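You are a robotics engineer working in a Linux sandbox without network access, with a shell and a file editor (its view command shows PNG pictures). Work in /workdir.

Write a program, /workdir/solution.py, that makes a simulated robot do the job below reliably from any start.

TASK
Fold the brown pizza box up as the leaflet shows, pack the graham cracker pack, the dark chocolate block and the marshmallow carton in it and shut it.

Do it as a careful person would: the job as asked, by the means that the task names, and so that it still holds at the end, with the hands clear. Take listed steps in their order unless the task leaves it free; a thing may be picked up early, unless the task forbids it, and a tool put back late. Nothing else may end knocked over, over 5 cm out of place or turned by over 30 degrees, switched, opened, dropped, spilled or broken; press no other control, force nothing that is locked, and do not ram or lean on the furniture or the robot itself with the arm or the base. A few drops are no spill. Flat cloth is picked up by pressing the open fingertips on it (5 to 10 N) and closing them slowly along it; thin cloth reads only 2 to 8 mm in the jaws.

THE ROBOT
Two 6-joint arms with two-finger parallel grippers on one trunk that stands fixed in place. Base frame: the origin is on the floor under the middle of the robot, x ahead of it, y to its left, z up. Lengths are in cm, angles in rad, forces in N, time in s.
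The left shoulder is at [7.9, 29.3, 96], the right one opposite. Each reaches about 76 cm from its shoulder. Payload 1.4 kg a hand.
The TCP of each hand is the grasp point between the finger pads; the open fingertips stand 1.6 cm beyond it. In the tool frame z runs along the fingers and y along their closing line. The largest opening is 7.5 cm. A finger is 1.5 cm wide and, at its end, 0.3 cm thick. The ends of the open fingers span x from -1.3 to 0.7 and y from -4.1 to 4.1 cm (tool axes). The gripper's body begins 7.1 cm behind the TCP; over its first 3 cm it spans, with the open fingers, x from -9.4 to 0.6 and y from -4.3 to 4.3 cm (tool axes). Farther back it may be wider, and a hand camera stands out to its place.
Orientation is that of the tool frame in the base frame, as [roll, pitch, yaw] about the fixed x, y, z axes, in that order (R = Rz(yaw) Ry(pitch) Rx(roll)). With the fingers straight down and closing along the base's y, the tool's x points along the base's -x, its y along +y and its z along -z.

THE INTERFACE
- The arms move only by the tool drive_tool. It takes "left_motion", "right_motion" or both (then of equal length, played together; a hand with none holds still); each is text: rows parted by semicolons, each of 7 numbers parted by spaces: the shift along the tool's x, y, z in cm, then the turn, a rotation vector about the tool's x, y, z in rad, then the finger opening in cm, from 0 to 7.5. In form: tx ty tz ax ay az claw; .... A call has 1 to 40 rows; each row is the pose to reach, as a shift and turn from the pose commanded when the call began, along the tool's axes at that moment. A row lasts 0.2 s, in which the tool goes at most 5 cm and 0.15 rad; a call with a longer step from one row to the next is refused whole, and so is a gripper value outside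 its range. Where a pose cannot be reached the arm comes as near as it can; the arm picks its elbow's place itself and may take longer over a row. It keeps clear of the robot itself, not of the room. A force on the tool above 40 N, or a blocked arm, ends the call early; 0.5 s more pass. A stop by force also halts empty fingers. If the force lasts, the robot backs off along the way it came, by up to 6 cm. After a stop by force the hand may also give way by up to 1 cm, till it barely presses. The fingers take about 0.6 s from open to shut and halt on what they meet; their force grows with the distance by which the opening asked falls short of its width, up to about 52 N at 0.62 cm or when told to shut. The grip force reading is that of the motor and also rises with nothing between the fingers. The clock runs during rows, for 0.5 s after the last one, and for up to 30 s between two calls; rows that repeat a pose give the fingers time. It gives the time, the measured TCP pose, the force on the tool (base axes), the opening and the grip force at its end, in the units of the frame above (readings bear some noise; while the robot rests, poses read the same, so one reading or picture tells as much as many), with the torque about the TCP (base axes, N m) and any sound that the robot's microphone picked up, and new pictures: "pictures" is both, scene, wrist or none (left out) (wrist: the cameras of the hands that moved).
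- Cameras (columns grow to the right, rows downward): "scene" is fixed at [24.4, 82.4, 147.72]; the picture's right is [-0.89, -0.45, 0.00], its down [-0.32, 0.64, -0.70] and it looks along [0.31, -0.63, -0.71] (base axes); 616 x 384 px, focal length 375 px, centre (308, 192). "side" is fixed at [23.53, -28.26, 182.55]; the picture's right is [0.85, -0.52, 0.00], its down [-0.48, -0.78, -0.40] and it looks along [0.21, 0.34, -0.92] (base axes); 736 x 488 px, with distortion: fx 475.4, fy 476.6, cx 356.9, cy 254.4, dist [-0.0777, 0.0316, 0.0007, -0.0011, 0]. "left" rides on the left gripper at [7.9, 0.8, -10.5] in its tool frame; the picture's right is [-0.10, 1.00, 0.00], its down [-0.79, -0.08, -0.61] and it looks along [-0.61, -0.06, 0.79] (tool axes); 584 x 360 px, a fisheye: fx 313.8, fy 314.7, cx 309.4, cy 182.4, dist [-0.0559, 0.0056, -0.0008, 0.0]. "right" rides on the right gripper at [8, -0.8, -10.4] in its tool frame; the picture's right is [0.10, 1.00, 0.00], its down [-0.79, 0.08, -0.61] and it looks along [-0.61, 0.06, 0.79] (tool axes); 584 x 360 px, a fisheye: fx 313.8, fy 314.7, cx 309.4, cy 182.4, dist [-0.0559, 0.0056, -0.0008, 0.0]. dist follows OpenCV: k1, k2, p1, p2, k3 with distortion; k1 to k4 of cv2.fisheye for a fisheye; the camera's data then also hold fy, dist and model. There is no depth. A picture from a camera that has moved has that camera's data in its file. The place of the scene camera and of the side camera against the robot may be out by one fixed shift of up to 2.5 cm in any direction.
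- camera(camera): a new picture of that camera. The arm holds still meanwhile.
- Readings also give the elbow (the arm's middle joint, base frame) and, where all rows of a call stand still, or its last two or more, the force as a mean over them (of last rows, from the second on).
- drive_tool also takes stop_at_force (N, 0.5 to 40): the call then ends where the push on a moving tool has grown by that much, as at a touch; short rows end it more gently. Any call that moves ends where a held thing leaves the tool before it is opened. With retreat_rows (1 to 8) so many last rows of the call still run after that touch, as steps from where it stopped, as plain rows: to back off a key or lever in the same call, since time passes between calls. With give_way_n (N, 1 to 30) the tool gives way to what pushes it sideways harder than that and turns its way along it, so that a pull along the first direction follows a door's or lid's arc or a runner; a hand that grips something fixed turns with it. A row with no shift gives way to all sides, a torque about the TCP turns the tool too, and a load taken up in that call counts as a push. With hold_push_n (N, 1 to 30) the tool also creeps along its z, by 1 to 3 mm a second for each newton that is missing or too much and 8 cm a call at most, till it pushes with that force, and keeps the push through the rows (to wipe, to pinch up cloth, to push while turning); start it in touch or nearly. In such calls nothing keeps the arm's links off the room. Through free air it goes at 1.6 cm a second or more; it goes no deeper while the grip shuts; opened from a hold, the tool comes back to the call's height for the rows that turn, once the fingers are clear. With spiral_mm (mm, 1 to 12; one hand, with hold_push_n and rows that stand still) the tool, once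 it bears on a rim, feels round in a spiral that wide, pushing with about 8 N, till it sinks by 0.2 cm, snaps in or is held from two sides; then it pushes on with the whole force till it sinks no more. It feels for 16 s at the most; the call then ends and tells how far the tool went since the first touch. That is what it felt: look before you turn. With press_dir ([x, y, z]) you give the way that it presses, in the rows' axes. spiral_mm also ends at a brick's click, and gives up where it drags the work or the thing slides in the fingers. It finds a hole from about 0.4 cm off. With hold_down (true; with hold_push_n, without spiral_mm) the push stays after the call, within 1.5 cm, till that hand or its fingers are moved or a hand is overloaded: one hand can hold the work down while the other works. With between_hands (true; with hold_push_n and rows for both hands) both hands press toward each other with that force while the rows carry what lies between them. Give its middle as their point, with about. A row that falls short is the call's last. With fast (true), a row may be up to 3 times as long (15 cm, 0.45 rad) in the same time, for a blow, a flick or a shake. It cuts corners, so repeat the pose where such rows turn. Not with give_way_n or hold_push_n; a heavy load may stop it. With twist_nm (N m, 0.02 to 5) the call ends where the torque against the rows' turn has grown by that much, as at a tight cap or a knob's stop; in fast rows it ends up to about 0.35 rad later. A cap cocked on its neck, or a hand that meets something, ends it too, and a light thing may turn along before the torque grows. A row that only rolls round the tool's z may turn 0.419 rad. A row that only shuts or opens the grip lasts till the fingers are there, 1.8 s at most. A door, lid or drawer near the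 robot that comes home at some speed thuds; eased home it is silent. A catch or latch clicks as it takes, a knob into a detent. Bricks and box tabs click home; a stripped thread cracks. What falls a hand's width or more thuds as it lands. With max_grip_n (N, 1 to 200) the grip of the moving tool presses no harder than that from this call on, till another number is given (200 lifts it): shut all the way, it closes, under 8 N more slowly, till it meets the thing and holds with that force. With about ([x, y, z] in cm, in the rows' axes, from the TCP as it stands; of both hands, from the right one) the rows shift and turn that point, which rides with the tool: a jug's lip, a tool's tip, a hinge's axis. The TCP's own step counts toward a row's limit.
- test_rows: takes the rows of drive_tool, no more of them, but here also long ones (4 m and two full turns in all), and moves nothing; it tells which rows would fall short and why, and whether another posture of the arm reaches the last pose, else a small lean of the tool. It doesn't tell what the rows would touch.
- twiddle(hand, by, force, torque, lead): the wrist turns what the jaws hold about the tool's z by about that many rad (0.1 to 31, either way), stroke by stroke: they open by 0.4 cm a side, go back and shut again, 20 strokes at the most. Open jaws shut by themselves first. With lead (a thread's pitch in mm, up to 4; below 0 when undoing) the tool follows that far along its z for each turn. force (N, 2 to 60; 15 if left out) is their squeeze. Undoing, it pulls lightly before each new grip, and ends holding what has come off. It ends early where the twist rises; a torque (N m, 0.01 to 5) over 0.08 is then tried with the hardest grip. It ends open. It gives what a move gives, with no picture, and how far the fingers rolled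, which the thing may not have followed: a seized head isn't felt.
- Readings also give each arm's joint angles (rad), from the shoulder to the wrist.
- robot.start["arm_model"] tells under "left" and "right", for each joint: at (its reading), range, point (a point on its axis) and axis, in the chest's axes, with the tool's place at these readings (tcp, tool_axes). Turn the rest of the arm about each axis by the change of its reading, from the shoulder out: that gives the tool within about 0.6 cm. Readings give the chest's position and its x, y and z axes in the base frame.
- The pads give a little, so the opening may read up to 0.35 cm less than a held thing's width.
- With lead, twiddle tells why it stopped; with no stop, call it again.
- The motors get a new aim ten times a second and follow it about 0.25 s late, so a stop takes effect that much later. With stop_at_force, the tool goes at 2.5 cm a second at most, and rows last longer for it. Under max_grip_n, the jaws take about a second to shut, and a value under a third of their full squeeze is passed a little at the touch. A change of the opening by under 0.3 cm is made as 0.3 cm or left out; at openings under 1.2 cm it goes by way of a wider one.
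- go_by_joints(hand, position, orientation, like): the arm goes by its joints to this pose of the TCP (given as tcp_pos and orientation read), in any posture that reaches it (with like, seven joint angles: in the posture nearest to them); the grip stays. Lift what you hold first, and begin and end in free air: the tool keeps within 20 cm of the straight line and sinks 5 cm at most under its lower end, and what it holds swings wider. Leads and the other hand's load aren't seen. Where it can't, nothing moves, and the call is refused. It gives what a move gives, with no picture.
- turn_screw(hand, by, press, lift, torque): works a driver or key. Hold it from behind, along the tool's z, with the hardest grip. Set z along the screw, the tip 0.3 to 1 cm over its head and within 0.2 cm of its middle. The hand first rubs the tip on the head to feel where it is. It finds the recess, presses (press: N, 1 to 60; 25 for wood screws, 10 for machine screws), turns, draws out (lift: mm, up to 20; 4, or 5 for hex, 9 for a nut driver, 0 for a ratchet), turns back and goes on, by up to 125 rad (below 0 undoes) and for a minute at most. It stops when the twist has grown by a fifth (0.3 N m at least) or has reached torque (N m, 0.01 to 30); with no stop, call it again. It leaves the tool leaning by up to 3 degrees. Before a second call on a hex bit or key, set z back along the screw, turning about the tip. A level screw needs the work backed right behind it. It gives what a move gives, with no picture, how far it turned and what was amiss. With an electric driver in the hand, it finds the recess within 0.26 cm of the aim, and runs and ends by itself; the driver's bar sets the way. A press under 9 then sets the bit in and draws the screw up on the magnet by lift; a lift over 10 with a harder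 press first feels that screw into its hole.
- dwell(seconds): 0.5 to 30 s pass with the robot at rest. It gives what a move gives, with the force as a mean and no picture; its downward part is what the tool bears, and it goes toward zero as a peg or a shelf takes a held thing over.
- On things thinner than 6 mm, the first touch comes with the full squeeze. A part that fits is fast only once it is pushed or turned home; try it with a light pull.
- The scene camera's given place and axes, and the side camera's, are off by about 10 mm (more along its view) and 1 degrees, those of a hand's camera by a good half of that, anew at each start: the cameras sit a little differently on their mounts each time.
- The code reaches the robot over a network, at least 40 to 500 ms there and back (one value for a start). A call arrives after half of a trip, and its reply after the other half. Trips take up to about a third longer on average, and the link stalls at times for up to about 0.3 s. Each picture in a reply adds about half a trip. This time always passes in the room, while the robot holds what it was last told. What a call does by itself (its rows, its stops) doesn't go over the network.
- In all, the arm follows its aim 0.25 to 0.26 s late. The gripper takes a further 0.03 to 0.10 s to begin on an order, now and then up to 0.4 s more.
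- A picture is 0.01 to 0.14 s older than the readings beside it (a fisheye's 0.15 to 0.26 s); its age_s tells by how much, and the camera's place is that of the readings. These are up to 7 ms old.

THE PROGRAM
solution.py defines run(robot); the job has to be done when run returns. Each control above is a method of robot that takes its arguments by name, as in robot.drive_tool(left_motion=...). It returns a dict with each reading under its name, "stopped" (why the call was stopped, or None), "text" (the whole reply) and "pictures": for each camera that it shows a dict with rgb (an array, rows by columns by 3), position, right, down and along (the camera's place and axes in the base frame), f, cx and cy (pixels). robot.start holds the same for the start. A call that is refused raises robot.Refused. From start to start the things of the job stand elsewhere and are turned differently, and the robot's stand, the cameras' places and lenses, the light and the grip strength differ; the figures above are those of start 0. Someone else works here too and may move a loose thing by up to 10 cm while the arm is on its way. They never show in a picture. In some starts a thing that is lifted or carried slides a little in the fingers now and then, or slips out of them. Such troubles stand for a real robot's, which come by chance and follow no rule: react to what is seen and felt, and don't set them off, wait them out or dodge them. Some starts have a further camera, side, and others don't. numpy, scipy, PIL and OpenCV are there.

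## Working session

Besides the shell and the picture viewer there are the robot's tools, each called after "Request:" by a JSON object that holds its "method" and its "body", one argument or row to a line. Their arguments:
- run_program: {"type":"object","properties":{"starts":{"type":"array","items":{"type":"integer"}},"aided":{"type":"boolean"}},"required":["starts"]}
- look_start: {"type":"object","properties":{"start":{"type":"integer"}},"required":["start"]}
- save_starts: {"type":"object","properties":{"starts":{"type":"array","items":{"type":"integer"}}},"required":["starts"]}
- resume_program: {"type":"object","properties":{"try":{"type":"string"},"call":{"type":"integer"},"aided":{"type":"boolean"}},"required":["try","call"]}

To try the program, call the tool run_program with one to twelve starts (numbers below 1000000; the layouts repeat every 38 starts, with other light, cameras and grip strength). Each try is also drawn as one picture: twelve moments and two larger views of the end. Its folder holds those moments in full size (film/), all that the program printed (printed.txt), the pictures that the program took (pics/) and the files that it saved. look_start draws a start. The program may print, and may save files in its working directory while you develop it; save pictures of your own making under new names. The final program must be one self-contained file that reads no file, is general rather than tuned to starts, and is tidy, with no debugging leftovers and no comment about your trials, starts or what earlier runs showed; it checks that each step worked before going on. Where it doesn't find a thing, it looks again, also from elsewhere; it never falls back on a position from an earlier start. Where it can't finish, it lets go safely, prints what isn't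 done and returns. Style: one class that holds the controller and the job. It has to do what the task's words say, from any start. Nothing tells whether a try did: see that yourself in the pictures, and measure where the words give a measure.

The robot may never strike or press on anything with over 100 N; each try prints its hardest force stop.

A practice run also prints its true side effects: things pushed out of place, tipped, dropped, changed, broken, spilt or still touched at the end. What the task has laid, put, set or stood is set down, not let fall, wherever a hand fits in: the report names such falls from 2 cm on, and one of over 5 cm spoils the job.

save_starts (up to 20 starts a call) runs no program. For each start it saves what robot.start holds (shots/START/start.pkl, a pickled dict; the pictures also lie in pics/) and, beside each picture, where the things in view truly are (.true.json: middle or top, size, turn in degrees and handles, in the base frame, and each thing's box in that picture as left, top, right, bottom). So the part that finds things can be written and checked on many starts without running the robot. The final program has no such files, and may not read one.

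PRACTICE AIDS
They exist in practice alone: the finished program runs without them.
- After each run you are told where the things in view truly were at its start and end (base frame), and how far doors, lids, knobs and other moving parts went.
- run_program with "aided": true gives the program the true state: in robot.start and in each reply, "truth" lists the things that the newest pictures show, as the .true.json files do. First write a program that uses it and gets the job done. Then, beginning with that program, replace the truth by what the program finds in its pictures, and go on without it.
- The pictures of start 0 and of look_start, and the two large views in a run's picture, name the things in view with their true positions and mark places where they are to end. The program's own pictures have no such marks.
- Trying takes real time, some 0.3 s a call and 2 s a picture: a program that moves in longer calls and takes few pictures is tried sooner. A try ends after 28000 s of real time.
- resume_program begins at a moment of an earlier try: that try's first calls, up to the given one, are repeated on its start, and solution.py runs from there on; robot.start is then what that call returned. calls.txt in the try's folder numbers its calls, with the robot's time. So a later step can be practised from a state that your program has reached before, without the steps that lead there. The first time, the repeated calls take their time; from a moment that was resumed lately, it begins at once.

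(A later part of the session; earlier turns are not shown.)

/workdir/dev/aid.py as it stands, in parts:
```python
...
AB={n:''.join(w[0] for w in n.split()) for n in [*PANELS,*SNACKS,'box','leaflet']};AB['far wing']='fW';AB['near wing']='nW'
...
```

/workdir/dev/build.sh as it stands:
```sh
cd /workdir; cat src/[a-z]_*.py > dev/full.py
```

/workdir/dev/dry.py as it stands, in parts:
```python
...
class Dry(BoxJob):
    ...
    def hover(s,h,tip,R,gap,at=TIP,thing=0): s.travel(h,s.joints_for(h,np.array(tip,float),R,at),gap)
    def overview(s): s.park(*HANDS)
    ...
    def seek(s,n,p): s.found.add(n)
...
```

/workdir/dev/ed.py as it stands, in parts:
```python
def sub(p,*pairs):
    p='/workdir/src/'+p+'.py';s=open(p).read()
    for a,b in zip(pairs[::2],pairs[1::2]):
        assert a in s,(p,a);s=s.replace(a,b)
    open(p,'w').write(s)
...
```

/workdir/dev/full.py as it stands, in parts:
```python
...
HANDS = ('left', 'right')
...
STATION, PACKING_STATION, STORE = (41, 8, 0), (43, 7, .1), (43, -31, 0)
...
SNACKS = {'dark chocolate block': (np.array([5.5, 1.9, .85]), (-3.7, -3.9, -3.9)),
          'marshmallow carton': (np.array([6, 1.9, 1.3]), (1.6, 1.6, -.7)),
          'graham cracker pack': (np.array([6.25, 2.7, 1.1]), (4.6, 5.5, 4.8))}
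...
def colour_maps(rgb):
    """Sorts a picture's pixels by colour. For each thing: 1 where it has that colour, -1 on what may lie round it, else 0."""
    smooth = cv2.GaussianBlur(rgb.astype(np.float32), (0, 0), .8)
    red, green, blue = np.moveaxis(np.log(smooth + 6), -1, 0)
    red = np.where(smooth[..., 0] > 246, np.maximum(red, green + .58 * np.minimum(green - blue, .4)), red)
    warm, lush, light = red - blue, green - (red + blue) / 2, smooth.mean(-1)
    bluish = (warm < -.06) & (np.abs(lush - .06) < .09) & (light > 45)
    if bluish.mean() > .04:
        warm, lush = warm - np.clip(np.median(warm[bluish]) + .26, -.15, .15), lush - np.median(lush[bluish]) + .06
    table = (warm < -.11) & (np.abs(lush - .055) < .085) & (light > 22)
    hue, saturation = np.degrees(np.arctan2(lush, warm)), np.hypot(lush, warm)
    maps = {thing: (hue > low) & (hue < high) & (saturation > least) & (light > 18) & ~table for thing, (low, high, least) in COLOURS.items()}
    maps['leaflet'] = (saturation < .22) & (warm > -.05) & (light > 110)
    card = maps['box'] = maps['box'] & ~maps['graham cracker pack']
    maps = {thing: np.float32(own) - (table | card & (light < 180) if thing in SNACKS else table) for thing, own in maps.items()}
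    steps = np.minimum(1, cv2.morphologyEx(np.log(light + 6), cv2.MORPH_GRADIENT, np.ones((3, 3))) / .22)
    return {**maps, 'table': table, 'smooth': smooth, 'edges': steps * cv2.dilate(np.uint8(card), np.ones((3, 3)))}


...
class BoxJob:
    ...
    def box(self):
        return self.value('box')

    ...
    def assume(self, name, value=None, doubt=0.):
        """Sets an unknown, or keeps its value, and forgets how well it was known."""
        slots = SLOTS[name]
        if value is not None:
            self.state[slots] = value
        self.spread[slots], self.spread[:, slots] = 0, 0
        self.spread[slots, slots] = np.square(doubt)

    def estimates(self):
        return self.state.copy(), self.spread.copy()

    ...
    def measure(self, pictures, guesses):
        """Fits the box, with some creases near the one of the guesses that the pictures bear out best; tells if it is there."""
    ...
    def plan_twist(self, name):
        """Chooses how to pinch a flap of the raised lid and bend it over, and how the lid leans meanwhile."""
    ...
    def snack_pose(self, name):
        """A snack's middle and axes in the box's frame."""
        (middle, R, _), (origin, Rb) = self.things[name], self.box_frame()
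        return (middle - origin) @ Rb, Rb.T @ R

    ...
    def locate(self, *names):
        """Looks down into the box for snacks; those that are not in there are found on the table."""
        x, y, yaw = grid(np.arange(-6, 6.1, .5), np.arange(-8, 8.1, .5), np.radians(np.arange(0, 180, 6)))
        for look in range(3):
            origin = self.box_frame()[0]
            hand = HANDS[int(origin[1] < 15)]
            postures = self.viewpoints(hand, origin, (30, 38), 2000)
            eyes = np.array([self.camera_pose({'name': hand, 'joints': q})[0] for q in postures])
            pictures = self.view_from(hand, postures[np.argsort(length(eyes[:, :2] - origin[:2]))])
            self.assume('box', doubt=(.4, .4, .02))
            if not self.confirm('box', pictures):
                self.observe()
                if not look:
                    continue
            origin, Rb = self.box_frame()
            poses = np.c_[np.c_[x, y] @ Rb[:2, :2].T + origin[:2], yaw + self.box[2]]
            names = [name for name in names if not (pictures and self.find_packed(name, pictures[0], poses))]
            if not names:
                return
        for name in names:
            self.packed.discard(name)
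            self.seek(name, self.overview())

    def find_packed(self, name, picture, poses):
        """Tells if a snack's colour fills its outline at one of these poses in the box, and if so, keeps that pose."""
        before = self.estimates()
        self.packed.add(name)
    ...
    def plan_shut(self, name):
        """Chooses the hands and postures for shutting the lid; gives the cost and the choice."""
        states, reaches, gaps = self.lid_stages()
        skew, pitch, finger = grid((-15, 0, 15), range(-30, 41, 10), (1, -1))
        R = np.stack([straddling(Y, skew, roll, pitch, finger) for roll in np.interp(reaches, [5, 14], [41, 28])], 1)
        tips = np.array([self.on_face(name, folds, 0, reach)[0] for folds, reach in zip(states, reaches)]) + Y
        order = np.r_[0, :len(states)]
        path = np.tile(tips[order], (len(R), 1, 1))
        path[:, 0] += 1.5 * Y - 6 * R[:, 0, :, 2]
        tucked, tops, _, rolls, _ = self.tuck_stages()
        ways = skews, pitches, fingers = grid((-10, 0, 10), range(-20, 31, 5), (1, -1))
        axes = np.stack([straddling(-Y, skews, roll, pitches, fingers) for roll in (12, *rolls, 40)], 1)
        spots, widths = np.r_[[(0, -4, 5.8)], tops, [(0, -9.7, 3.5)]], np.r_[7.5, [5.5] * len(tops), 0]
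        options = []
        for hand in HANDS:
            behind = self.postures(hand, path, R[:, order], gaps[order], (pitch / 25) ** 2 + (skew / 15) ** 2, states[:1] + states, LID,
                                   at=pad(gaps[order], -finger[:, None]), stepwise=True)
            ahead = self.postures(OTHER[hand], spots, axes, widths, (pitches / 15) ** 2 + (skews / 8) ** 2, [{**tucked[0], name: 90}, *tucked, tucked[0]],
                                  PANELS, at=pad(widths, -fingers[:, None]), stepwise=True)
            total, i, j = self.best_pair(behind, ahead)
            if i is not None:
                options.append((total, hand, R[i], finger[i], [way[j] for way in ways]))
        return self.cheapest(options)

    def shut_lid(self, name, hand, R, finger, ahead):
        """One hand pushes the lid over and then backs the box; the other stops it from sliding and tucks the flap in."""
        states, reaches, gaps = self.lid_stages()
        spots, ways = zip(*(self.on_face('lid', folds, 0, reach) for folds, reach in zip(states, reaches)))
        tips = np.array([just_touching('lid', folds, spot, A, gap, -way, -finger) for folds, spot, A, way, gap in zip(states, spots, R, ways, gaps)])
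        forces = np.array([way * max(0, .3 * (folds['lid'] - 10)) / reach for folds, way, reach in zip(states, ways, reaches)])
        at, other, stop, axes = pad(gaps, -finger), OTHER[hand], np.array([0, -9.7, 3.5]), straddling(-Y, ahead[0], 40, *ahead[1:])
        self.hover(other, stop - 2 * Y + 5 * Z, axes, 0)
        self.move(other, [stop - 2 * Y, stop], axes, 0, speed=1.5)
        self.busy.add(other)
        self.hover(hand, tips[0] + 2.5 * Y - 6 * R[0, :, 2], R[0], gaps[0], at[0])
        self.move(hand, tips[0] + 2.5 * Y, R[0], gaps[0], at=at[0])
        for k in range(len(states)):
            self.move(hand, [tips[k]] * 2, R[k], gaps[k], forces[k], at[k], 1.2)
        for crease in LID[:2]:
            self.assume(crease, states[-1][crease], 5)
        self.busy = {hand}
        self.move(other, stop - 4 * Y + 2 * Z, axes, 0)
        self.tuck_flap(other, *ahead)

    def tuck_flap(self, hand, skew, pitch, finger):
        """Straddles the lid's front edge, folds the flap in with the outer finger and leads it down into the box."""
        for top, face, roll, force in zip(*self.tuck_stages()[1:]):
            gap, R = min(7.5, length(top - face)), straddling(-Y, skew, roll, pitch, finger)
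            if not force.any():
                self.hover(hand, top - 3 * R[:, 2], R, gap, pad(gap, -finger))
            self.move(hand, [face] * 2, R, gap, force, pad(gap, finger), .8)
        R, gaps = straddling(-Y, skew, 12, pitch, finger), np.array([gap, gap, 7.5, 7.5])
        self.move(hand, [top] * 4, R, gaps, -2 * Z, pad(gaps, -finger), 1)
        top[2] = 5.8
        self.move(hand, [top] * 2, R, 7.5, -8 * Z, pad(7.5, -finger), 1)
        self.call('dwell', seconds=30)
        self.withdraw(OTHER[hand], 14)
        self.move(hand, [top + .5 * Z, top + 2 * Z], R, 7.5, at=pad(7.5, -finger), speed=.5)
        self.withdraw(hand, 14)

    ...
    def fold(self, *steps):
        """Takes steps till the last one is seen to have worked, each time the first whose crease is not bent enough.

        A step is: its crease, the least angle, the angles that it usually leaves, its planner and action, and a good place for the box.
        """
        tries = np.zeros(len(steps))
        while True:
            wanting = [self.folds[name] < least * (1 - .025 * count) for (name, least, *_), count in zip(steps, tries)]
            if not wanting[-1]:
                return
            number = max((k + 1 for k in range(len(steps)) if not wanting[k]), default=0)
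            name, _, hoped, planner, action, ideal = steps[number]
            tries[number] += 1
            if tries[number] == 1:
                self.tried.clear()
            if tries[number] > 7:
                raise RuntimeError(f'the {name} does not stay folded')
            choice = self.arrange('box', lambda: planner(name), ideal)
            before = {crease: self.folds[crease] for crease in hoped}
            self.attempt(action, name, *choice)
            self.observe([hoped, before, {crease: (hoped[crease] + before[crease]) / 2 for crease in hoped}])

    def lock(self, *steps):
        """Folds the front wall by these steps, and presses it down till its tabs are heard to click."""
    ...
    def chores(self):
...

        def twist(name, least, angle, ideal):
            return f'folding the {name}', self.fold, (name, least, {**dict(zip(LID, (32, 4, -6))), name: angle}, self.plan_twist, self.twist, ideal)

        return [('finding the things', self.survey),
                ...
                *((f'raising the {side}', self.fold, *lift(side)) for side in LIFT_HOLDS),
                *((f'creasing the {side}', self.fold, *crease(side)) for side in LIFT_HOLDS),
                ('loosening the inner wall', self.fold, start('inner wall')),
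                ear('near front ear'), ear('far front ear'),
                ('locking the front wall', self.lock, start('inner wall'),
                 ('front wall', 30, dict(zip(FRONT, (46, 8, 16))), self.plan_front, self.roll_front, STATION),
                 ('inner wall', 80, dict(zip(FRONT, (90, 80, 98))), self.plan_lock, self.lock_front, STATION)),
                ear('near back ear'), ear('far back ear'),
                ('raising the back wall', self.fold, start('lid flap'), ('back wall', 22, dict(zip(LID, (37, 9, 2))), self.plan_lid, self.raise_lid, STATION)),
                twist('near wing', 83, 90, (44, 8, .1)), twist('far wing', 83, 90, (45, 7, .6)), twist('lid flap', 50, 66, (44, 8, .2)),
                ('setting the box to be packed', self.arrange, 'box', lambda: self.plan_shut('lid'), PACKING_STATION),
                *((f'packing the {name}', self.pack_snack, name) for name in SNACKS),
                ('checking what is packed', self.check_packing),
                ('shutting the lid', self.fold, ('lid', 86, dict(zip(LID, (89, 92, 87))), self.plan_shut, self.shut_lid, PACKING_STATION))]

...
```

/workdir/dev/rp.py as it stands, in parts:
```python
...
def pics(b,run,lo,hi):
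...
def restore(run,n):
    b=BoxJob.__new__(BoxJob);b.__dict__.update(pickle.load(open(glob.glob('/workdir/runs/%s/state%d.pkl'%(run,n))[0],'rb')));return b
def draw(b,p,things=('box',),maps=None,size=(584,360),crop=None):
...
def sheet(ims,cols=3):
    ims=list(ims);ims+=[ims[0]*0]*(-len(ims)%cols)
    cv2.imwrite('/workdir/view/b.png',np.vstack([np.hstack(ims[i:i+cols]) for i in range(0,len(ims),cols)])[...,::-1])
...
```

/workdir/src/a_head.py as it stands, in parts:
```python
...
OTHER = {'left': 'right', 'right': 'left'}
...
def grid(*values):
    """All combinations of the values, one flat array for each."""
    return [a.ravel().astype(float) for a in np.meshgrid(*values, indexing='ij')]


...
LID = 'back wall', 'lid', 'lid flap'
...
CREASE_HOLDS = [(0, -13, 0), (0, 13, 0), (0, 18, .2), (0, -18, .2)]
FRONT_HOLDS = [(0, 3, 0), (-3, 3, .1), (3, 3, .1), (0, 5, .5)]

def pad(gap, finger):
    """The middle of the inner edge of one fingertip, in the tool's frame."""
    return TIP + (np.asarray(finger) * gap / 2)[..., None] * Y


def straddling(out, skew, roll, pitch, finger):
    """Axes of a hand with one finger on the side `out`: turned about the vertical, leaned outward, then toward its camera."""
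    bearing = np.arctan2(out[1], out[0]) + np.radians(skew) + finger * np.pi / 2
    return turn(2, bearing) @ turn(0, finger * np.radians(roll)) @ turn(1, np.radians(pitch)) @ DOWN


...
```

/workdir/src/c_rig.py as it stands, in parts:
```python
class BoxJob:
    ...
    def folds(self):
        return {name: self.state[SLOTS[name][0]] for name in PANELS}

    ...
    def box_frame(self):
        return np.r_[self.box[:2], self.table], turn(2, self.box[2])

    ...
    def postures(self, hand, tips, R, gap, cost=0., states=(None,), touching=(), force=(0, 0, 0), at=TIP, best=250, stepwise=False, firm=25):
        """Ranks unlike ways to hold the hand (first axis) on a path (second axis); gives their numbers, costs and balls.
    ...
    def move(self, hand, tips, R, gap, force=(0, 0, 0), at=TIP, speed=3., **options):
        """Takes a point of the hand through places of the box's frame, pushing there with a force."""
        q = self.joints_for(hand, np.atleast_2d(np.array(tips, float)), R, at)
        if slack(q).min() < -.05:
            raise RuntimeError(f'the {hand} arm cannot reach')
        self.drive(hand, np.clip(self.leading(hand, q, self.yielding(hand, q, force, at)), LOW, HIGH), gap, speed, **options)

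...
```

```bash
cd /workdir; for r in 082_start0 082_start2 082_start29 082_start6 082_start7 082_start8; do echo == $r; awk '/shut_lid l c/{f=1} f' runs/$r/moves.txt | grep -v '>>' | sed -n '8,20p' | sed 's/ ns=.*bw=/ bw=/; s/ nW=.* lf=/ lf=/' | cut -c1-170; done
```

```text
== 082_start0
#745 l shut_lid [ 0.  11.6 18.9] at [-0.1 12.  18.7] F -2 1 0 g2.90  | 42.4 -2.6 y16 t0 bw=16 l=29 lf=65
#746 l shut_lid [ 0.   5.6 16.6] at [-0.1  5.8 16.6] F -1 0 1 g4.09  | 42.4 -2.6 y16 t0 bw=80 l=34 lf=65
#747 l shut_lid [ 0.  4. 13.] at [ 0.3  3.8 13.9] F 4 -2 1 g5.98  | 42.4 -2.6 y16 t0 bw=88 l=38 lf=65
#748 l shut_lid [ 0.   4.2 10.3] at [ 0.2  3.6 11.5] F 0 -1 3 g6.59  | 42.4 -2.6 y16 t0 bw=90 l=46 lf=65
#749 l shut_lid [0.  4.9 8.5] at [ 0.   4.  10.8] F -1 2 10 g6.55  | 42.4 -2.7 y16 t0 bw=90 l=46 lf=65
#750 r shut_lid [  0.  -13.7   5.5] at [ -0.3 -13.7   5.4] F 5 -1 -2 g0.00  | 42.4 -2.7 y16 t0 bw=90 l=46 lf=65
#752 r glance 123 [ 0.  -0.  -0.1] e[0.5 0.4 -0.2] nbe-6 fbe-4 wt+4 nW-7
#753 r tuck_flap [ 0.  -7.9 17.6] at [-0.2 -8.  17.7] F 2 2 1 g6.89  | 42.4 -2.7 y16 t0 bw=90 l=48 lf=66
#754 r tuck_flap [ 0.  -9.5 13.2] at [-0.1 -9.6 13.2] F -3 -1 1 g6.30  | 42.4 -2.7 y16 t0 bw=90 l=60 lf=66
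#755 r tuck_flap [ 0.  -8.5  9.8] at [-0.1 -8.4  9.8] F 1 -1 1 g5.20  | 42.4 -2.7 y16 t0 bw=90 l=67 lf=85
#756 r tuck_flap [ 0.  -7.2  8.8] at [-0.2 -7.1  8.9] F 6 -1 1 g4.55  | 42.4 -2.7 y16 t0 bw=90 l=68 lf=110
#757 r tuck_flap [ 0.  -7.6  7.3] at [-0.2 -7.4  7.7] F 1 -2 1 g4.55  | 42.4 -2.7 y16 t0 bw=90 l=72 lf=111
#758 r tuck_flap [ 0.  -7.9  6.4] at [-0.2 -7.7  6.6] F 1 -2 1 g4.86  | 42.4 -2.7 y16 t0 bw=90 l=76 lf=104
== 082_start2
#652 l shut_lid [ 0.  11.6 18.9] at [-0.1 11.6 19. ] F -1 1 0 g2.87  | 43.0 6.2 y33 t0 bw=18 l=18 lf=67
#653 l shut_lid [ 0.   5.6 16.6] at [-0.1  5.5 16.5] F 0 0 0 g3.86  | 43.0 6.2 y33 t0 bw=88 l=22 lf=67
#654 l shut_lid [ 0.  4. 13.] at [ 0.2  3.6 13.9] F 2 0 1 g6.00  | 43.0 6.2 y33 t0 bw=90 l=34 lf=67
#655 l shut_lid [ 0.   4.2 10.3] at [ 0.2  3.6 11.1] F 0 0 2 g6.61  | 43.0 6.2 y32 t0 bw=90 l=46 lf=67
#656 l shut_lid [0.  4.9 8.5] at [ 0.2  4.  10.5] F -2 2 9 g6.58  | 43.0 6.2 y32 t0 bw=90 l=46 lf=67
#657 r shut_lid [  0.  -13.7   5.5] at [  0.1 -13.8   5.4] F 9 2 -2 g0.00  | 43.0 6.2 y32 t0 bw=90 l=46 lf=67
#659 r glance 86 [ 0.  -0.3 -0.4] e[0.8 0.6 2.0] nbe-5 fbe-4 wt+3 lf-18
#660 r tuck_flap [ 0.  -7.9 17.3] at [ -0.3 -10.4  19.1] F 2 -2 4 g6.84  | 42.9 5.9 y31 t0 bw=82 l=58 lf=85
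#661 r tuck_flap [ 0.  -9.4 13. ] at [ -0.2 -11.8  13.8] F 1 -3 2 g6.18  | 42.6 6.6 y31 t0 bw=85 l=68 lf=84
#662 r tuck_flap [ 0.  -8.5  9.8] at [ -0.  -10.8  10.2] F 2 -4 2 g5.16  | 42.2 7.2 y31 t0 bw=86 l=72 lf=95
#663 r tuck_flap [ 0.  -7.2  8.8] at [ 0.1 -9.7  9.3] F 2 -6 4 g4.47  | 42.2 7.4 y32 t0 bw=86 l=73 lf=108
#664 r tuck_flap [ 0.  -7.6  7.3] at [ 0.4 -9.8  7.9] F 2 -4 3 g4.73  | 42.2 7.6 y33 t0 bw=86 l=76 lf=110
#665 r tuck_flap [ 0.  -7.9  6.4] at [  0.3 -10.1   6.6] F 2 -6 3 g4.73  | 42.2 7.7 y33 t0 bw=86 l=80 lf=110
== 082_start29
#742 l shut_lid [ 0.  11.5 18.9] at [-0.1 11.7 18.8] F -2 1 0 g3.02  | 40.4 5.7 y17 t0 bw=19 l=18 lf=67
#743 l shut_lid [ 0.   5.5 16.5] at [ 0.   5.6 16.6] F 0 0 1 g4.03  | 40.4 5.7 y17 t0 bw=89 l=20 lf=67
#744 l shut_lid [ 0.   3.9 13. ] at [ 0.2  3.7 13.5] F 0 0 2 g6.03  | 40.4 5.6 y17 t0 bw=90 l=34 lf=67
#745 l shut_lid [ 0.   4.1 10.2] at [ 0.1  3.7 10.7] F -1 0 2 g6.62  | 40.4 5.6 y17 t0 bw=90 l=47 lf=67
#746 l shut_lid [0.  4.9 8.4] at [ 0.2  4.1 10.3] F -2 1 10 g6.60  | 40.4 5.6 y17 t0 bw=90 l=46 lf=67
#747 r shut_lid [  0.  -13.7   5.5] at [ -0.2 -13.7   5.1] F 1 1 -2 g0.00  | 40.4 5.6 y17 t0 bw=90 l=50 lf=67
#749 r glance 99 [ 0.4 -0.1  0.4] e[-0.2 -0.9 0.5] nbe-8 fbe-3 wt+3
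#750 r tuck_flap [ 0.  -7.9 17.6] at [-0.1 -7.8 17.8] F 0 1 1 g6.85  | 40.4 5.6 y17 t0 bw=90 l=51 lf=67
#751 r tuck_flap [ 0.  -9.5 13.2] at [-0.  -9.3 13.1] F 2 2 1 g6.25  | 40.4 5.6 y17 t0 bw=90 l=60 lf=67
#752 r tuck_flap [ 0.  -8.5  9.8] at [-0.4 -8.3  9.3] F 2 0 0 g5.28  | 40.4 5.6 y17 t0 bw=89 l=71 lf=83
#753 r tuck_flap [ 0.  -7.2  8.8] at [-0.4 -6.8  8.8] F 1 -2 1 g4.50  | 40.3 6.0 y17 t0 bw=86 l=74 lf=100
#754 r tuck_flap [ 0.  -7.6  7.3] at [-0.3 -7.   7.6] F 0 -2 2 g4.50  | 40.3 6.1 y17 t0 bw=86 l=78 lf=102
#755 r tuck_flap [ 0.  -7.9  6.4] at [-0.4 -7.3  6.7] F 0 -1 3 g4.80  | 40.3 6.1 y17 t0 bw=87 l=80 lf=97
== 082_start6
#669 l shut_lid [ 0.  11.6 18.9] at [-0.1 11.9 18.7] F -1 1 -1 g2.91  | 42.9 7.3 y11 t0 bw=20 l=17 lf=67
#670 l shut_lid [ 0.   5.6 16.6] at [-0.1  5.6 16.6] F -1 1 1 g4.10  | 42.9 7.3 y11 t0 bw=90 l=21 lf=67
#671 l shut_lid [ 0.  4. 13.] at [ 0.1  3.6 13.8] F 0 0 2 g5.97  | 43.0 7.2 y11 t0 bw=90 l=36 lf=67
#672 l shut_lid [ 0.   4.2 10.3] at [ 0.2  3.5 11.1] F -1 0 4 g6.60  | 43.0 7.2 y11 t0 bw=90 l=48 lf=67
#673 l shut_lid [0.  4.9 8.5] at [ 0.2  4.  11. ] F -2 2 12 g6.53  | 43.0 7.2 y11 t0 bw=90 l=45 lf=67
#674 r shut_lid [  0.  -13.7   5.5] at [  0.  -13.6   5.5] F 3 1 -1 g0.00  | 43.0 7.2 y11 t0 bw=90 l=45 lf=67
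#676 r glance 119 [ 0.2 -0.1 -0.6] e[0.9 0.3 -0.2] nbe-5 wt+4 iw-3
#677 r tuck_flap [ 0.  -7.9 17.5] at [-0.1 -7.5 17.8] F 4 7 2 g6.92  | 42.9 7.1 y10 t0 bw=90 l=46 lf=67
#678 r tuck_flap [ 0.  -9.5 13.1] at [ 0.  -9.4 13.1] F 2 3 2 g6.32  | 42.9 7.1 y10 t0 bw=90 l=60 lf=67
#679 r tuck_flap [ 0.  -8.5  9.8] at [-0.3 -8.5  9.1] F -2 -4 0 g5.42  | 42.9 7.1 y10 t0 bw=90 l=70 lf=84
#680 r tuck_flap [ 0.  -7.2  8.8] at [-0.4 -7.3  8.3] F 1 -2 1 g4.49  | 42.9 7.1 y10 t0 bw=90 l=72 lf=113
#681 r tuck_flap [ 0.  -7.6  7.3] at [-0.4 -7.3  7.4] F 0 -2 0 g4.79  | 42.9 7.1 y10 t0 bw=90 l=75 lf=112
#682 r tuck_flap [ 0.  -7.9  6.4] at [-0.3 -7.7  6.4] F -1 -2 2 g4.79  | 42.9 7.1 y10 t0 bw=90 l=79 lf=108
== 082_start7
#692 l shut_lid [ 0.  11.6 18.9] at [-0.  11.8 18.7] F -2 0 -1 g3.01  | 43.6 7.0 y9 t0 bw=19 l=23 lf=65
#693 l shut_lid [ 0.   5.6 16.6] at [ 0.1  5.6 16.7] F 1 0 1 g4.00  | 43.6 7.0 y9 t0 bw=85 l=27 lf=65
#694 l shut_lid [ 0.  4. 13.] at [ 0.3  3.7 13.7] F -1 0 2 g6.00  | 43.6 7.0 y9 t0 bw=90 l=36 lf=65
#695 l shut_lid [ 0.   4.2 10.3] at [ 0.2  3.7 10.9] F 0 -1 2 g6.61  | 43.6 6.9 y10 t0 bw=90 l=48 lf=65
#696 l shut_lid [0.  4.9 8.5] at [ 0.1  4.1 11. ] F -1 2 10 g6.56  | 43.6 6.9 y10 t0 bw=90 l=45 lf=65
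#697 r shut_lid [  0.  -13.7   5.5] at [  0.1 -13.6   5.5] F 4 2 -3 g0.00  | 43.6 6.9 y10 t0 bw=90 l=45 lf=65
#699 r glance 56 [ 0.1  0.1 -0.1] e[0.2 0.7 0.5] fbe-5 wt+4 iw-3
#700 r tuck_flap [ 0.  -7.9 17.6] at [-0.1 -7.5 18.1] F 4 6 2 g6.86  | 43.6 6.9 y9 t0 bw=90 l=46 lf=66
#701 r tuck_flap [ 0.  -9.5 13.2] at [ 0.  -9.2 13.2] F 1 2 0 g6.26  | 43.6 6.9 y9 t0 bw=90 l=60 lf=66
#702 r tuck_flap [ 0.  -8.5  9.8] at [-0.3 -8.5  9.3] F 2 -1 1 g5.28  | 43.6 6.9 y9 t0 bw=90 l=70 lf=85
#703 r tuck_flap [ 0.  -7.2  8.8] at [-0.2 -7.3  8.7] F 1 -2 1 g4.45  | 43.6 6.9 y9 t0 bw=90 l=71 lf=114
#704 r tuck_flap [ 0.  -7.6  7.3] at [-0.4 -7.4  7.5] F 0 -2 2 g4.77  | 43.6 6.9 y9 t0 bw=90 l=75 lf=114
#705 r tuck_flap [ 0.  -7.9  6.4] at [-0.3 -7.7  6.6] F 1 -1 2 g4.77  | 43.6 6.9 y9 t0 bw=90 l=78 lf=109
== 082_start8
#660 l shut_lid [ 0.  11.6 18.9] at [-0.2 11.9 18.8] F -3 1 0 g2.92  | 43.1 6.7 y34 t0 bw=17 l=24 lf=66
#661 l shut_lid [ 0.   5.6 16.6] at [-0.   5.8 16.6] F -2 0 1 g4.10  | 43.1 6.7 y34 t0 bw=83 l=29 lf=66
#662 l shut_lid [ 0.  4. 13.] at [ 0.1  3.7 13.7] F 0 1 3 g5.98  | 43.1 6.7 y34 t0 bw=90 l=35 lf=66
#663 l shut_lid [ 0.   4.2 10.3] at [ 0.2  3.7 10.9] F 1 0 3 g6.59  | 43.1 6.7 y34 t0 bw=90 l=47 lf=66
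#664 l shut_lid [0.  4.9 8.5] at [ 0.2  4.2 10.7] F -2 0 9 g6.55  | 43.1 6.7 y34 t0 bw=90 l=46 lf=66
#665 r shut_lid [  0.  -13.7   5.5] at [  0.3 -13.8   5.7] F -3 -1 -1 g0.00  | 43.1 6.7 y34 t0 bw=90 l=46 lf=66
#667 r glance 85 [ 0.1  0.  -0.2] e[0.7 0.4 -0.2] nbe-4 fbe-4 wt+3
#668 r tuck_flap [ 0.  -7.9 17.5] at [ 0.  -7.7 17.8] F 1 2 1 g6.80  | 43.1 6.7 y34 t0 bw=90 l=46 lf=66
#669 r tuck_flap [ 0.  -9.4 13.1] at [ 0.  -9.3 13. ] F 1 2 0 g6.19  | 43.1 6.7 y34 t0 bw=90 l=60 lf=66
#670 r tuck_flap [ 0.  -8.5  9.8] at [-0.  -8.4  9.8] F 1 0 2 g5.33  | 43.1 6.7 y34 t0 bw=90 l=67 lf=85
#671 r tuck_flap [ 0.  -7.2  8.8] at [-0.  -7.2  8.8] F 1 -2 1 g4.46  | 43.1 6.7 y34 t0 bw=90 l=70 lf=113
#672 r tuck_flap [ 0.  -7.6  7.3] at [-0.  -7.4  7.2] F -3 -4 2 g4.79  | 43.1 6.7 y34 t0 bw=90 l=75 lf=112
#673 r tuck_flap [ 0.  -7.9  6.4] at [-0.  -7.6  6.4] F 3 -1 2 g4.79  | 43.1 6.7 y34 t0 bw=90 l=78 lf=108
```

```bash
cd /workdir; cp -r src src_082; cat dev/ed.py; cat > dev/e30.py <<'E'
from ed import *
sub('b_view',"""    maps['leaflet'] = (saturation""","""    maps['marshmallow carton'] |= smooth.min(-1) > 238
    maps['leaflet'] = (saturation""")
E
cd dev; ls ../src; python e30.py; bash build.sh; cat > t68.py <<'E'
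from rp import *
run='082_start31';b=restore(run,684);P=pics(b,run,640,706)
H=[p for p in P if p['name'] in HANDS]
print([(p['nc'],p['name']) for p in P])
sheet([draw(b,p,(),None) for p in H[2:5]]+[draw(b,p,(),'marshmallow carton') for p in H[2:5]]+[draw(b,p,(),'graham cracker pack') for p in H[2:5]])
x, y, yaw = grid(np.arange(-6, 6.1, .5), np.arange(-8, 8.1, .5), np.radians(np.arange(0, 180, 6)))
origin, Rb = b.box_frame();poses = np.c_[np.c_[x, y] @ Rb[:2, :2].T + origin[:2], yaw + b.box[2]]
for p in H:
    o=[]
    for n in SNACKS:
        e=b.estimates();r=b.find_packed(n,p,poses);o.append((AB[n],r,b.snack_pose(n)[0] if r else ''));b.state,b.spread=e
    print(p['nc'],o)
E
python t68.py
```

```text
def sub(p,*pairs):
    p='/workdir/src/'+p+'.py';s=open(p).read()
    for a,b in zip(pairs[::2],pairs[1::2]):
        assert a in s,(p,a);s=s.replace(a,b)
    open(p,'w').write(s)
def cut(p,a,b,new):
    p='/workdir/src/'+p+'.py';s=open(p).read();i=s.index(a);j=s.index(b,i) if b else len(s);open(p,'w').write(s[:i]+new+s[j:])
a_head.py
b_view.py
c_rig.py
d_see.py
e_fold.py
f_ears.py
g_front.py
h_lid.py
i_pack.py
j_shut.py
k_job.py
[(647, 'scene'), (648, 'side'), (650, 'left'), (653, 'right'), (655, 'right'), (660, 'right'), (665, 'right'), (667, 'right'), (672, 'right'), (677, 'right'), (679, 'right'), (681, 'right'), (683, 'scene'), (684, 'side'), (686, 'left'), (691, 'left'), (697, 'right'), (700, 'right'), (702, 'right'), (704, 'scene'), (705, 'side')]
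650 [('dcb', False, ''), ('mc', False, ''), ('gcp', False, '')]
653 [('dcb', False, ''), ('mc', False, ''), ('gcp', False, '')]
655 [('dcb', False, ''), ('mc', False, ''), ('gcp', False, '')]
660 [('dcb', True, array([ 2. , -5. ,  1.1])), ('mc', False, ''), ('gcp', False, '')]
665 [('dcb', True, array([-0.4, -3.4,  1.1])), ('mc', False, ''), ('gcp', False, '')]
667 [('dcb', False, ''), ('mc', False, ''), ('gcp', False, '')]
672 [('dcb', True, array([-0.2, -3.6,  1.1])), ('mc', True, array([2.5, 4. , 1.6])), ('gcp', False, '')]
677 [('dcb', True, array([-0.3, -4.3,  1.1])), ('mc', True, array([-0.1,  0.5,  1.6])), ('gcp', False, '')]
679 [('dcb', True, array([-0.2, -4.3,  1.1])), ('mc', True, array([-0.1,  0.4,  1.6])), ('gcp', False, '')]
681 [('dcb', True, array([-0.3, -4.3,  1.1])), ('mc', True, array([-0.1,  0.4,  1.6])), ('gcp', False, '')]
686 [('dcb', True, array([ 0.1, -4.5,  1.1])), ('mc', True, array([0.2, 0.4, 1.6])), ('gcp', False, '')]
691 [('dcb', True, array([-0.1, -4.3,  1.1])), ('mc', True, array([1.5, 3.5, 1.6])), ('gcp', False, '')]
697 [('dcb', True, array([-0.2, -5.1,  1.1])), ('mc', True, array([-0.4, -0.4,  1.6])), ('gcp', False, '')]
700 [('dcb', True, array([-0.2, -5.1,  1.1])), ('mc', True, array([0. , 0. , 1.6])), ('gcp', False, '')]
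702 [('dcb', True, array([-0.2, -5. ,  1.1])), ('mc', True, array([0. , 0. , 1.6])), ('gcp', False, '')]
```

View /workdir/view/b.png

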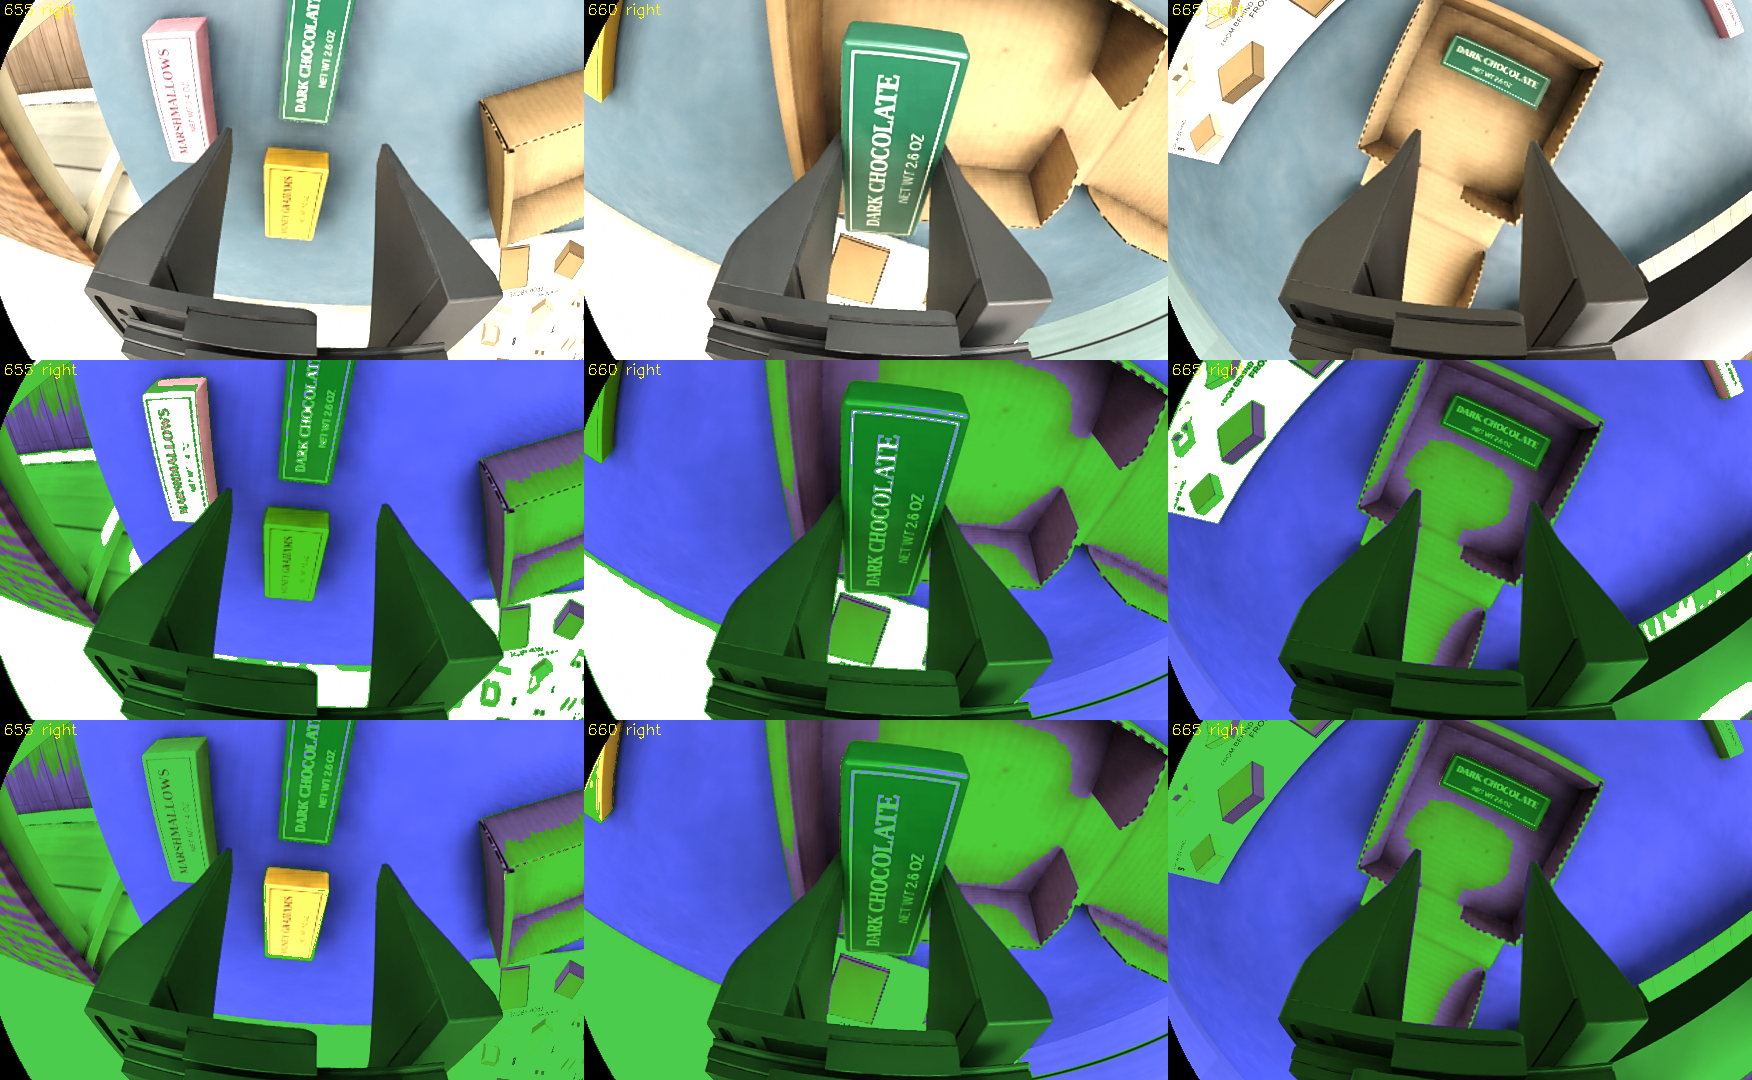

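```bash
cd /workdir/dev; cat > e31.py <<'E'
from ed import *
sub('b_view',"""    maps['marshmallow carton'] |= smooth.min(-1) > 238
""","""    maps['marshmallow carton'] |= (smooth[..., 0] > 246) & (blue > green - .03)
""")
sub('i_pack',"""            self.seek(name, self.overview())

    def find_packed""","""            self.seek(name, self.overview())
            if np.abs(self.snack_pose(name)[0][:2]).max() < 8:
                self.packed.add(name)

    def find_packed""")
sub('j_shut',"""        axes = np.stack([straddling(-Y, skews, roll, pitches, fingers) for roll in (12, *rolls, 40)], 1)
        spots, widths = np.r_[[(0, -4, 5.8)], tops, [(0, -9.7, 3.5)]], np.r_[7.5, [5.5] * len(tops), 0]
""","""        axes = np.stack([straddling(-Y, skews, roll, pitches, fingers) for roll in (12, *rolls, *STOP_ROLLS[::-1])], 1)
        spots, widths = np.r_[[(0, -4, 5.8)], tops, STOP_WAY[::-1]], np.r_[7.5, [5.5] * len(tops), [0] * len(STOP_WAY)]
        passed = [{**tucked[0], name: 90}, *tucked] + tucked[:1] * len(STOP_WAY)
""","""            ahead = self.postures(OTHER[hand], spots, axes, widths, (pitches / 15) ** 2 + (skews / 8) ** 2, [{**tucked[0], name: 90}, *tucked, tucked[0]],
                                  PANELS, at=pad(widths, -fingers[:, None]), stepwise=True)
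""","""            ahead = self.postures(OTHER[hand], spots, axes, widths, (pitches / 15) ** 2 + (skews / 8) ** 2, passed, PANELS,
                                  at=pad(widths, -fingers[:, None]), stepwise=True)
""","""        at, other, stop, axes = pad(gaps, -finger), OTHER[hand], np.array([0, -9.7, 3.5]), straddling(-Y, ahead[0], 40, *ahead[1:])
        self.hover(other, stop - 2 * Y + 5 * Z, axes, 0)
        self.move(other, [stop - 2 * Y, stop], axes, 0, speed=1.5)
""","""        at, other, stop, axes = pad(gaps, -finger), OTHER[hand], STOP_WAY[0], straddling(-Y, ahead[0], STOP_ROLLS, *ahead[1:])
        self.hover(other, stop - 2 * Y + 5 * Z, axes[0], 0)
        self.move(other, [stop - 2 * Y, stop], axes[0], 0, speed=1.5)
""","""        for crease in LID[:2]:
            self.assume(crease, states[-1][crease], 5)
        self.busy = {hand}
        self.move(other, stop - 4 * Y + 2 * Z, axes, 0)
""","""        for crease in LID[:2]:
            self.assume(crease, states[-2][crease], 5)
        self.busy = {hand}
        self.move(other, STOP_WAY[1:], axes[1:], 0)
""","""                self.hover(hand, top - 3 * R[:, 2], R, gap, pad(gap, -finger))
""","""                self.hover(hand, top - 5 * R[:, 2], R, gap, pad(gap, -finger))
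""")
sub('a_head',"""FRONT_HOLDS = [""","""# the way of the fingertips that stop the box while its lid is pushed over, from the front wall out and up past the flap; the hand's rolls
STOP_WAY, STOP_ROLLS = np.array([(0, -9.7, 3.5), (0, -14.5, 6), (0, -14.5, 15), (0, -11, 22)]), np.array([40, 40, 15, -10])
FRONT_HOLDS = [""")
E
python e31.py; grep -n "FRONT_HOLDS = " -B5 ../src/a_head.py; cat dryall.sh; cat dry.py | head -70
```

```text
272-# where the blank is held down while a side is lifted, while it is creased and while the front is folded, each with a cost
273-LIFT_HOLDS = {'near side': [(3, 0, 0), (6, 0, .3), (4, 3, .5), (4, -3, .5)], 'far side': [(-1, 0, 0), (-3, 0, .2), (-2, -4, .5), (-2, 4, .5)]}
274-CREASE_HOLDS = [(0, -13, 0), (0, 13, 0), (0, 18, .2), (0, -18, .2)]
275-# the way of the fingertips that stop the box while its lid is pushed over, from the front wall out and up past the flap; the hand's rolls
276-STOP_WAY, STOP_ROLLS = np.array([(0, -9.7, 3.5), (0, -14.5, 6), (0, -14.5, 15), (0, -11, 22)]), np.array([40, 40, 15, -10])
277:FRONT_HOLDS = [(0, 3, 0), (-3, 3, .1), (3, 3, .1), (0, 5, .5)]
cd /workdir; export OMP_NUM_THREADS=1; echo "$@" | tr ' ' '\n' | xargs -P 2 -n 1 python3 dev/dry.py
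import sys,os;sys.path.insert(0,'/workdir/dev')
from full import *
import pickle,time
from cam import truth,start
np.set_printoptions(precision=1,suppress=True,linewidth=200)
AB={n:''.join(w[0] for w in n.split()) for n in [*PANELS,*SNACKS,'box']};AB['far wing']='fW';AB['near wing']='nW'
class Dry(BoxJob):
    def __init__(s,n):
        class F: start=start(n)
        BoxJob.__init__(s,F);s.n=n;s.out=[];s.worst=9
    def survey(s):
        T=truth(s.n);pics=list(s.cameras.values());s.find_table(pics);s.choose_parking()
        s.find('box',pics);off=s.box[:2]-T['brown pizza box']['centre'][:2];s.top=s.top-off
        assert s.find('leaflet',pics);v=s.value('leaflet')-np.r_[off,0];s.state[:]=0;s.assume('leaflet',v);s.assume('table',74)
        for n in('box',*SNACKS):
            t=T.get({'box':'brown pizza box'}.get(n,n))
            if t: s.assume(n,[*t['centre'][:2],np.radians(t['yaw'])])
            else: s.assume(n,[35,-30,0]);s.out+=['?'+AB[n]]
        s.found={'leaflet',*SNACKS};s.park(*HANDS);s.out+=['@%.0f,%.0f,%.1f'%tuple(s.box)]
    def call(s,*a,**k): pass
    def take_bearing(s,h): s.aim[h]=chain(h,s.joints(h))[:2]
    def leading(s,h,q,l): return q
    def press(s,h,pivot,R,order,gap,finger,*a,**k): s.move(h,pivot,np.array(R),gap,at=pad(gap,-finger));s.readings[h+'_finger_gap']=gap-.2
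    def drive(s,h,q,gaps,speed,**k):
        if len(q)>1 and np.abs(np.diff(q,axis=0)).max()>1.5: s.out+=['JUMP']
        s.readings[h+'_joint angles']=np.insert(q[-1],2,0);s.take_bearing(h);s.gap[h]=s.readings[h+'_finger_gap']=np.ravel(gaps)[-1]
        o=OTHER[h];a=s.apart(s.balls(h,q,s.gap[h]),s.balls(o,s.joints(o),s.gap[o])).min()
        if a<-1.5: s.out+=['HIT%.1f:%s'%(a,sys._getframe(2).f_code.co_name)]
    def hover(s,h,tip,R,gap,at=TIP,thing=0): s.travel(h,s.joints_for(h,np.array(tip,float),R,at),gap)
    def overview(s): s.park(*HANDS)
    def observe(s,g=({},)):
        for n,a in g[0].items(): s.assume(n,a)
        s.overview()
    def seek(s,n,p): s.found.add(n)
    def check_grip(s,*a): pass
    def glance(s,*a): return True
    def seat_tabs(s,*a): BoxJob.seat_tabs(s,*a);s.locked={'front wall':90}
    def pinch(s,h,tips,R,gaps=0,force=0,finger=0): s.move(h,tips,R,0)
    def locate(s,*N):
      for n in N:
        if n not in s.found:
            o,R=s.box_frame();s.assume(n,[*(o+R[:,1]*SNACKS[n][1][2])[:2],s.box[2]]);s.found.add(n);s.packed.add(n)
    def slide(s,t,g,*a):
        s.out+=['[%s%s>%.0f,%.0f,%.1f]'%('' if t=='box' else AB[t],'' if t=='box' else '%.0f,%.0f'%tuple(s.value(t)[:2]),*g)];BoxJob.slide(s,t,g,*a)
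    def carry(s,n,h,g,l,way):
        if len(way)==2:
            o,R=s.box_frame();p=o+R@way[-1];A=R@l@g.T;goal=[*p[:2],np.arctan2(A[1,0],A[0,0])]
            s.out+=['{%s%.0f,%.0f>%.0f,%.0f}'%(AB[n],*s.value(n)[:2],*p[:2])]
        BoxJob.carry(s,n,h,g,l,way)
        if len(way)==2: s.assume(n,goal)
    def arrange(s,t,planner,ideal):
        r=BoxJob.arrange(s,t,planner,ideal);s.cost=planner()[0];return r
    def attempt(s,action,*a):
        if action.__name__!='slide' and getattr(s,'cost',0)>7: s.out+=['%s:%s=%.0f'%(action.__name__[:5],AB[a[0]],s.cost)]
        try: action(*a)
        except RuntimeError as e:
            import traceback
            s.out+=['!%s:%s %s %s'%(action.__name__,AB[a[0]],e,[f.lineno for f in traceback.extract_tb(e.__traceback__)[1:3]])]
            for h in HANDS: s.readings[h+'_joint angles']=np.insert(s.parked[h],2,0);s.take_bearing(h)
            s.busy.clear()
    def release(s): pass
if __name__=='__main__':
  for n in map(int,sys.argv[1:]):
    t0=time.time();d=Dry(n);import io,contextlib;f=io.StringIO()
    with contextlib.redirect_stdout(f): d.work()
    d.out+=[f.getvalue()[:110].strip()];print(n,'%.0fs'%(time.time()-t0),*d.out,flush=True)
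```

```bash
cd /workdir/dev; cat > e32.py <<'E'
from ed import *
sub('a_head',"""# the way of the fingertips that stop the box while its lid is pushed over, from the front wall out and up past the flap; the hand's rolls
STOP_WAY, STOP_ROLLS = np.array([(0, -9.7, 3.5), (0, -14.5, 6), (0, -14.5, 15), (0, -11, 22)]), np.array([40, 40, 15, -10])
FRONT_HOLDS = [(0, 3, 0), (-3, 3, .1), (3, 3, .1), (0, 5, .5)]
""","""FRONT_HOLDS = [(0, 3, 0), (-3, 3, .1), (3, 3, .1), (0, 5, .5)]
# the way of the fingertips that stop the box while its lid is pushed over, from the front wall out and up past the flap; the hand's rolls
STOP_WAY, STOP_ROLLS = np.array([(0, -9.7, 3.5), (0, -14.5, 6), (0, -14.5, 15), (0, -11, 22)]), np.array([40, 40, 15, -10])
""")
sub('k_job',"""its planner and action, and a good place for the box.
""","""its planner and action, a good place for the box,
        and the angles that it may leave when it fails.
""","""            name, _, hoped, planner, action, ideal = steps[number]""","""            name, _, hoped, planner, action, ideal, *mishaps = steps[number]""",
"""for crease in hoped}])

    def lock""","""for crease in hoped}, *mishaps])

    def lock""",
"""        def twist(name, least, angle, ideal):
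            return f'folding the {name}', self.fold, (name, least, {**dict(zip(LID, (32, 4, -6))), name: angle}, self.plan_twist, self.twist, ideal)
""","""        def lid(*angles):
            return dict(zip(LID, angles))

        def twist(name, least, angle, ideal):
            return name, least, {**lid(32, 4, -6), name: angle}, self.plan_twist, self.twist, ideal
""","""('back wall', 22, dict(zip(LID, (37, 9, 2))), self""","""('back wall', 22, lid(37, 9, 2), self""",
"""                twist('near wing', 83, 90, (44, 8, .1)), twist('far wing', 83, 90, (45, 7, .6)), twist('lid flap', 50, 66, (44, 8, .2)),
""","""                ('folding the near wing', self.fold, twist('near wing', 83, 90, (44, 8, .1))),
                ('folding the far wing', self.fold, twist('far wing', 83, 90, (45, 7, .6))),
                ('folding the lid flap', self.fold, twist('lid flap', 50, 66, (44, 8, .2))),
""","""                ('shutting the lid', self.fold, ('lid', 86, dict(zip(LID, (89, 92, 87))), self.plan_shut, self.shut_lid, PACKING_STATION))]""",
"""                ('shutting the lid', self.fold, (*twist('lid flap', 38, 66, (44, 8, .2)), lid(60, 30, 66)),
                 ('lid', 86, lid(89, 92, 87), self.plan_shut, self.shut_lid, PACKING_STATION, lid(84, 60, 66), lid(84, 60, 0)))]""")
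E
python e32.py; bash build.sh; cat > t69.py <<'E'
from rp import *
import time
run='082_start1';b=restore(run,700);P=pics(b,run,729,737)
print([(p['nc'],p['name']) for p in P])
L=lambda *a:dict(zip(LID,a));bf={n:b.folds[n] for n in LID};print(bf)
G=[L(89,92,87),bf,{n:(bf[n]+L(89,92,87)[n])/2 for n in LID},L(84,60,66),L(84,60,0)]
for n,a in G[0].items(): b.assume(n,a)
print(b.measure(P,G),b.box,[round(b.folds[n]) for n in LID])
sheet([draw(b,p) for p in P],2)
for h in HANDS: b.readings[h+'_joint angles']=np.insert(b.parked[h],2,0)
b.tried.clear()
t=time.time();r=b.plan_twist('lid flap');print(r[:4],[[round(s[n]) for n in LID] for s in r[4]],r[5][0],time.time()-t)
E
python t69.py; (bash dryall.sh 9 10 11 12)
```

```text
[(731, 'scene'), (732, 'side'), (734, 'left'), (737, 'right')]
{'back wall': np.float64(19.48868539775776), 'lid': np.float64(8.755361160281986), 'lid flap': np.float64(67.83353703563104)}
True [47.1  2.   0.5] [82, 62, -3]
9 60s @48,16,0.5 {mc68,-16>46,-28} {dcb56,-15>52,-37} {gcp39,-14>44,-19} [>40,8,0.5] [>42,11,0.0] raise:fs=9 [>42,14,0.2] [>46,5,0.6] [>44,5,0.2] 
10 67s @45,19,0.5 {mc56,-7>54,-22} {dcb34,-4>50,-37} [>40,11,0.5] [>40,14,0.2] raise:fs=8 [>42,8,0.0] [>42,14,0.2] [>44,8,0.6] [>44,8,0.3] 
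11 56s @31,14,0.1 {dcb40,-19>44,-31} {gcp32,-19>36,-22} {mc50,-17>52,-22} [>40,8,0.1] [>38,8,0.0] [>38,11,0.0] raise:fs=9 [>42,14,0.2] [>46,8,0.6] [>44,8,0.2] 
12 64s @51,20,0.5 {gcp32,-17>44,-31} {mc67,-13>56,-22} {dcb46,-12>38,-22} [>40,5,0.5] [>42,11,0.0] raise:fs=9 [>42,14,0.2] [>46,5,0.6] [>44,5,0.2] Traceback (most recent call last):
  File "/workdir/dev/t69.py", line 12, in <module>
    t=time.time();r=b.plan_twist('lid flap');print(r[:4],[[round(s[n]) for n in LID] for s in r[4]],r[5][0],time.time()-t)
                                                                                              ~^^^
IndexError: tuple index out of range
```

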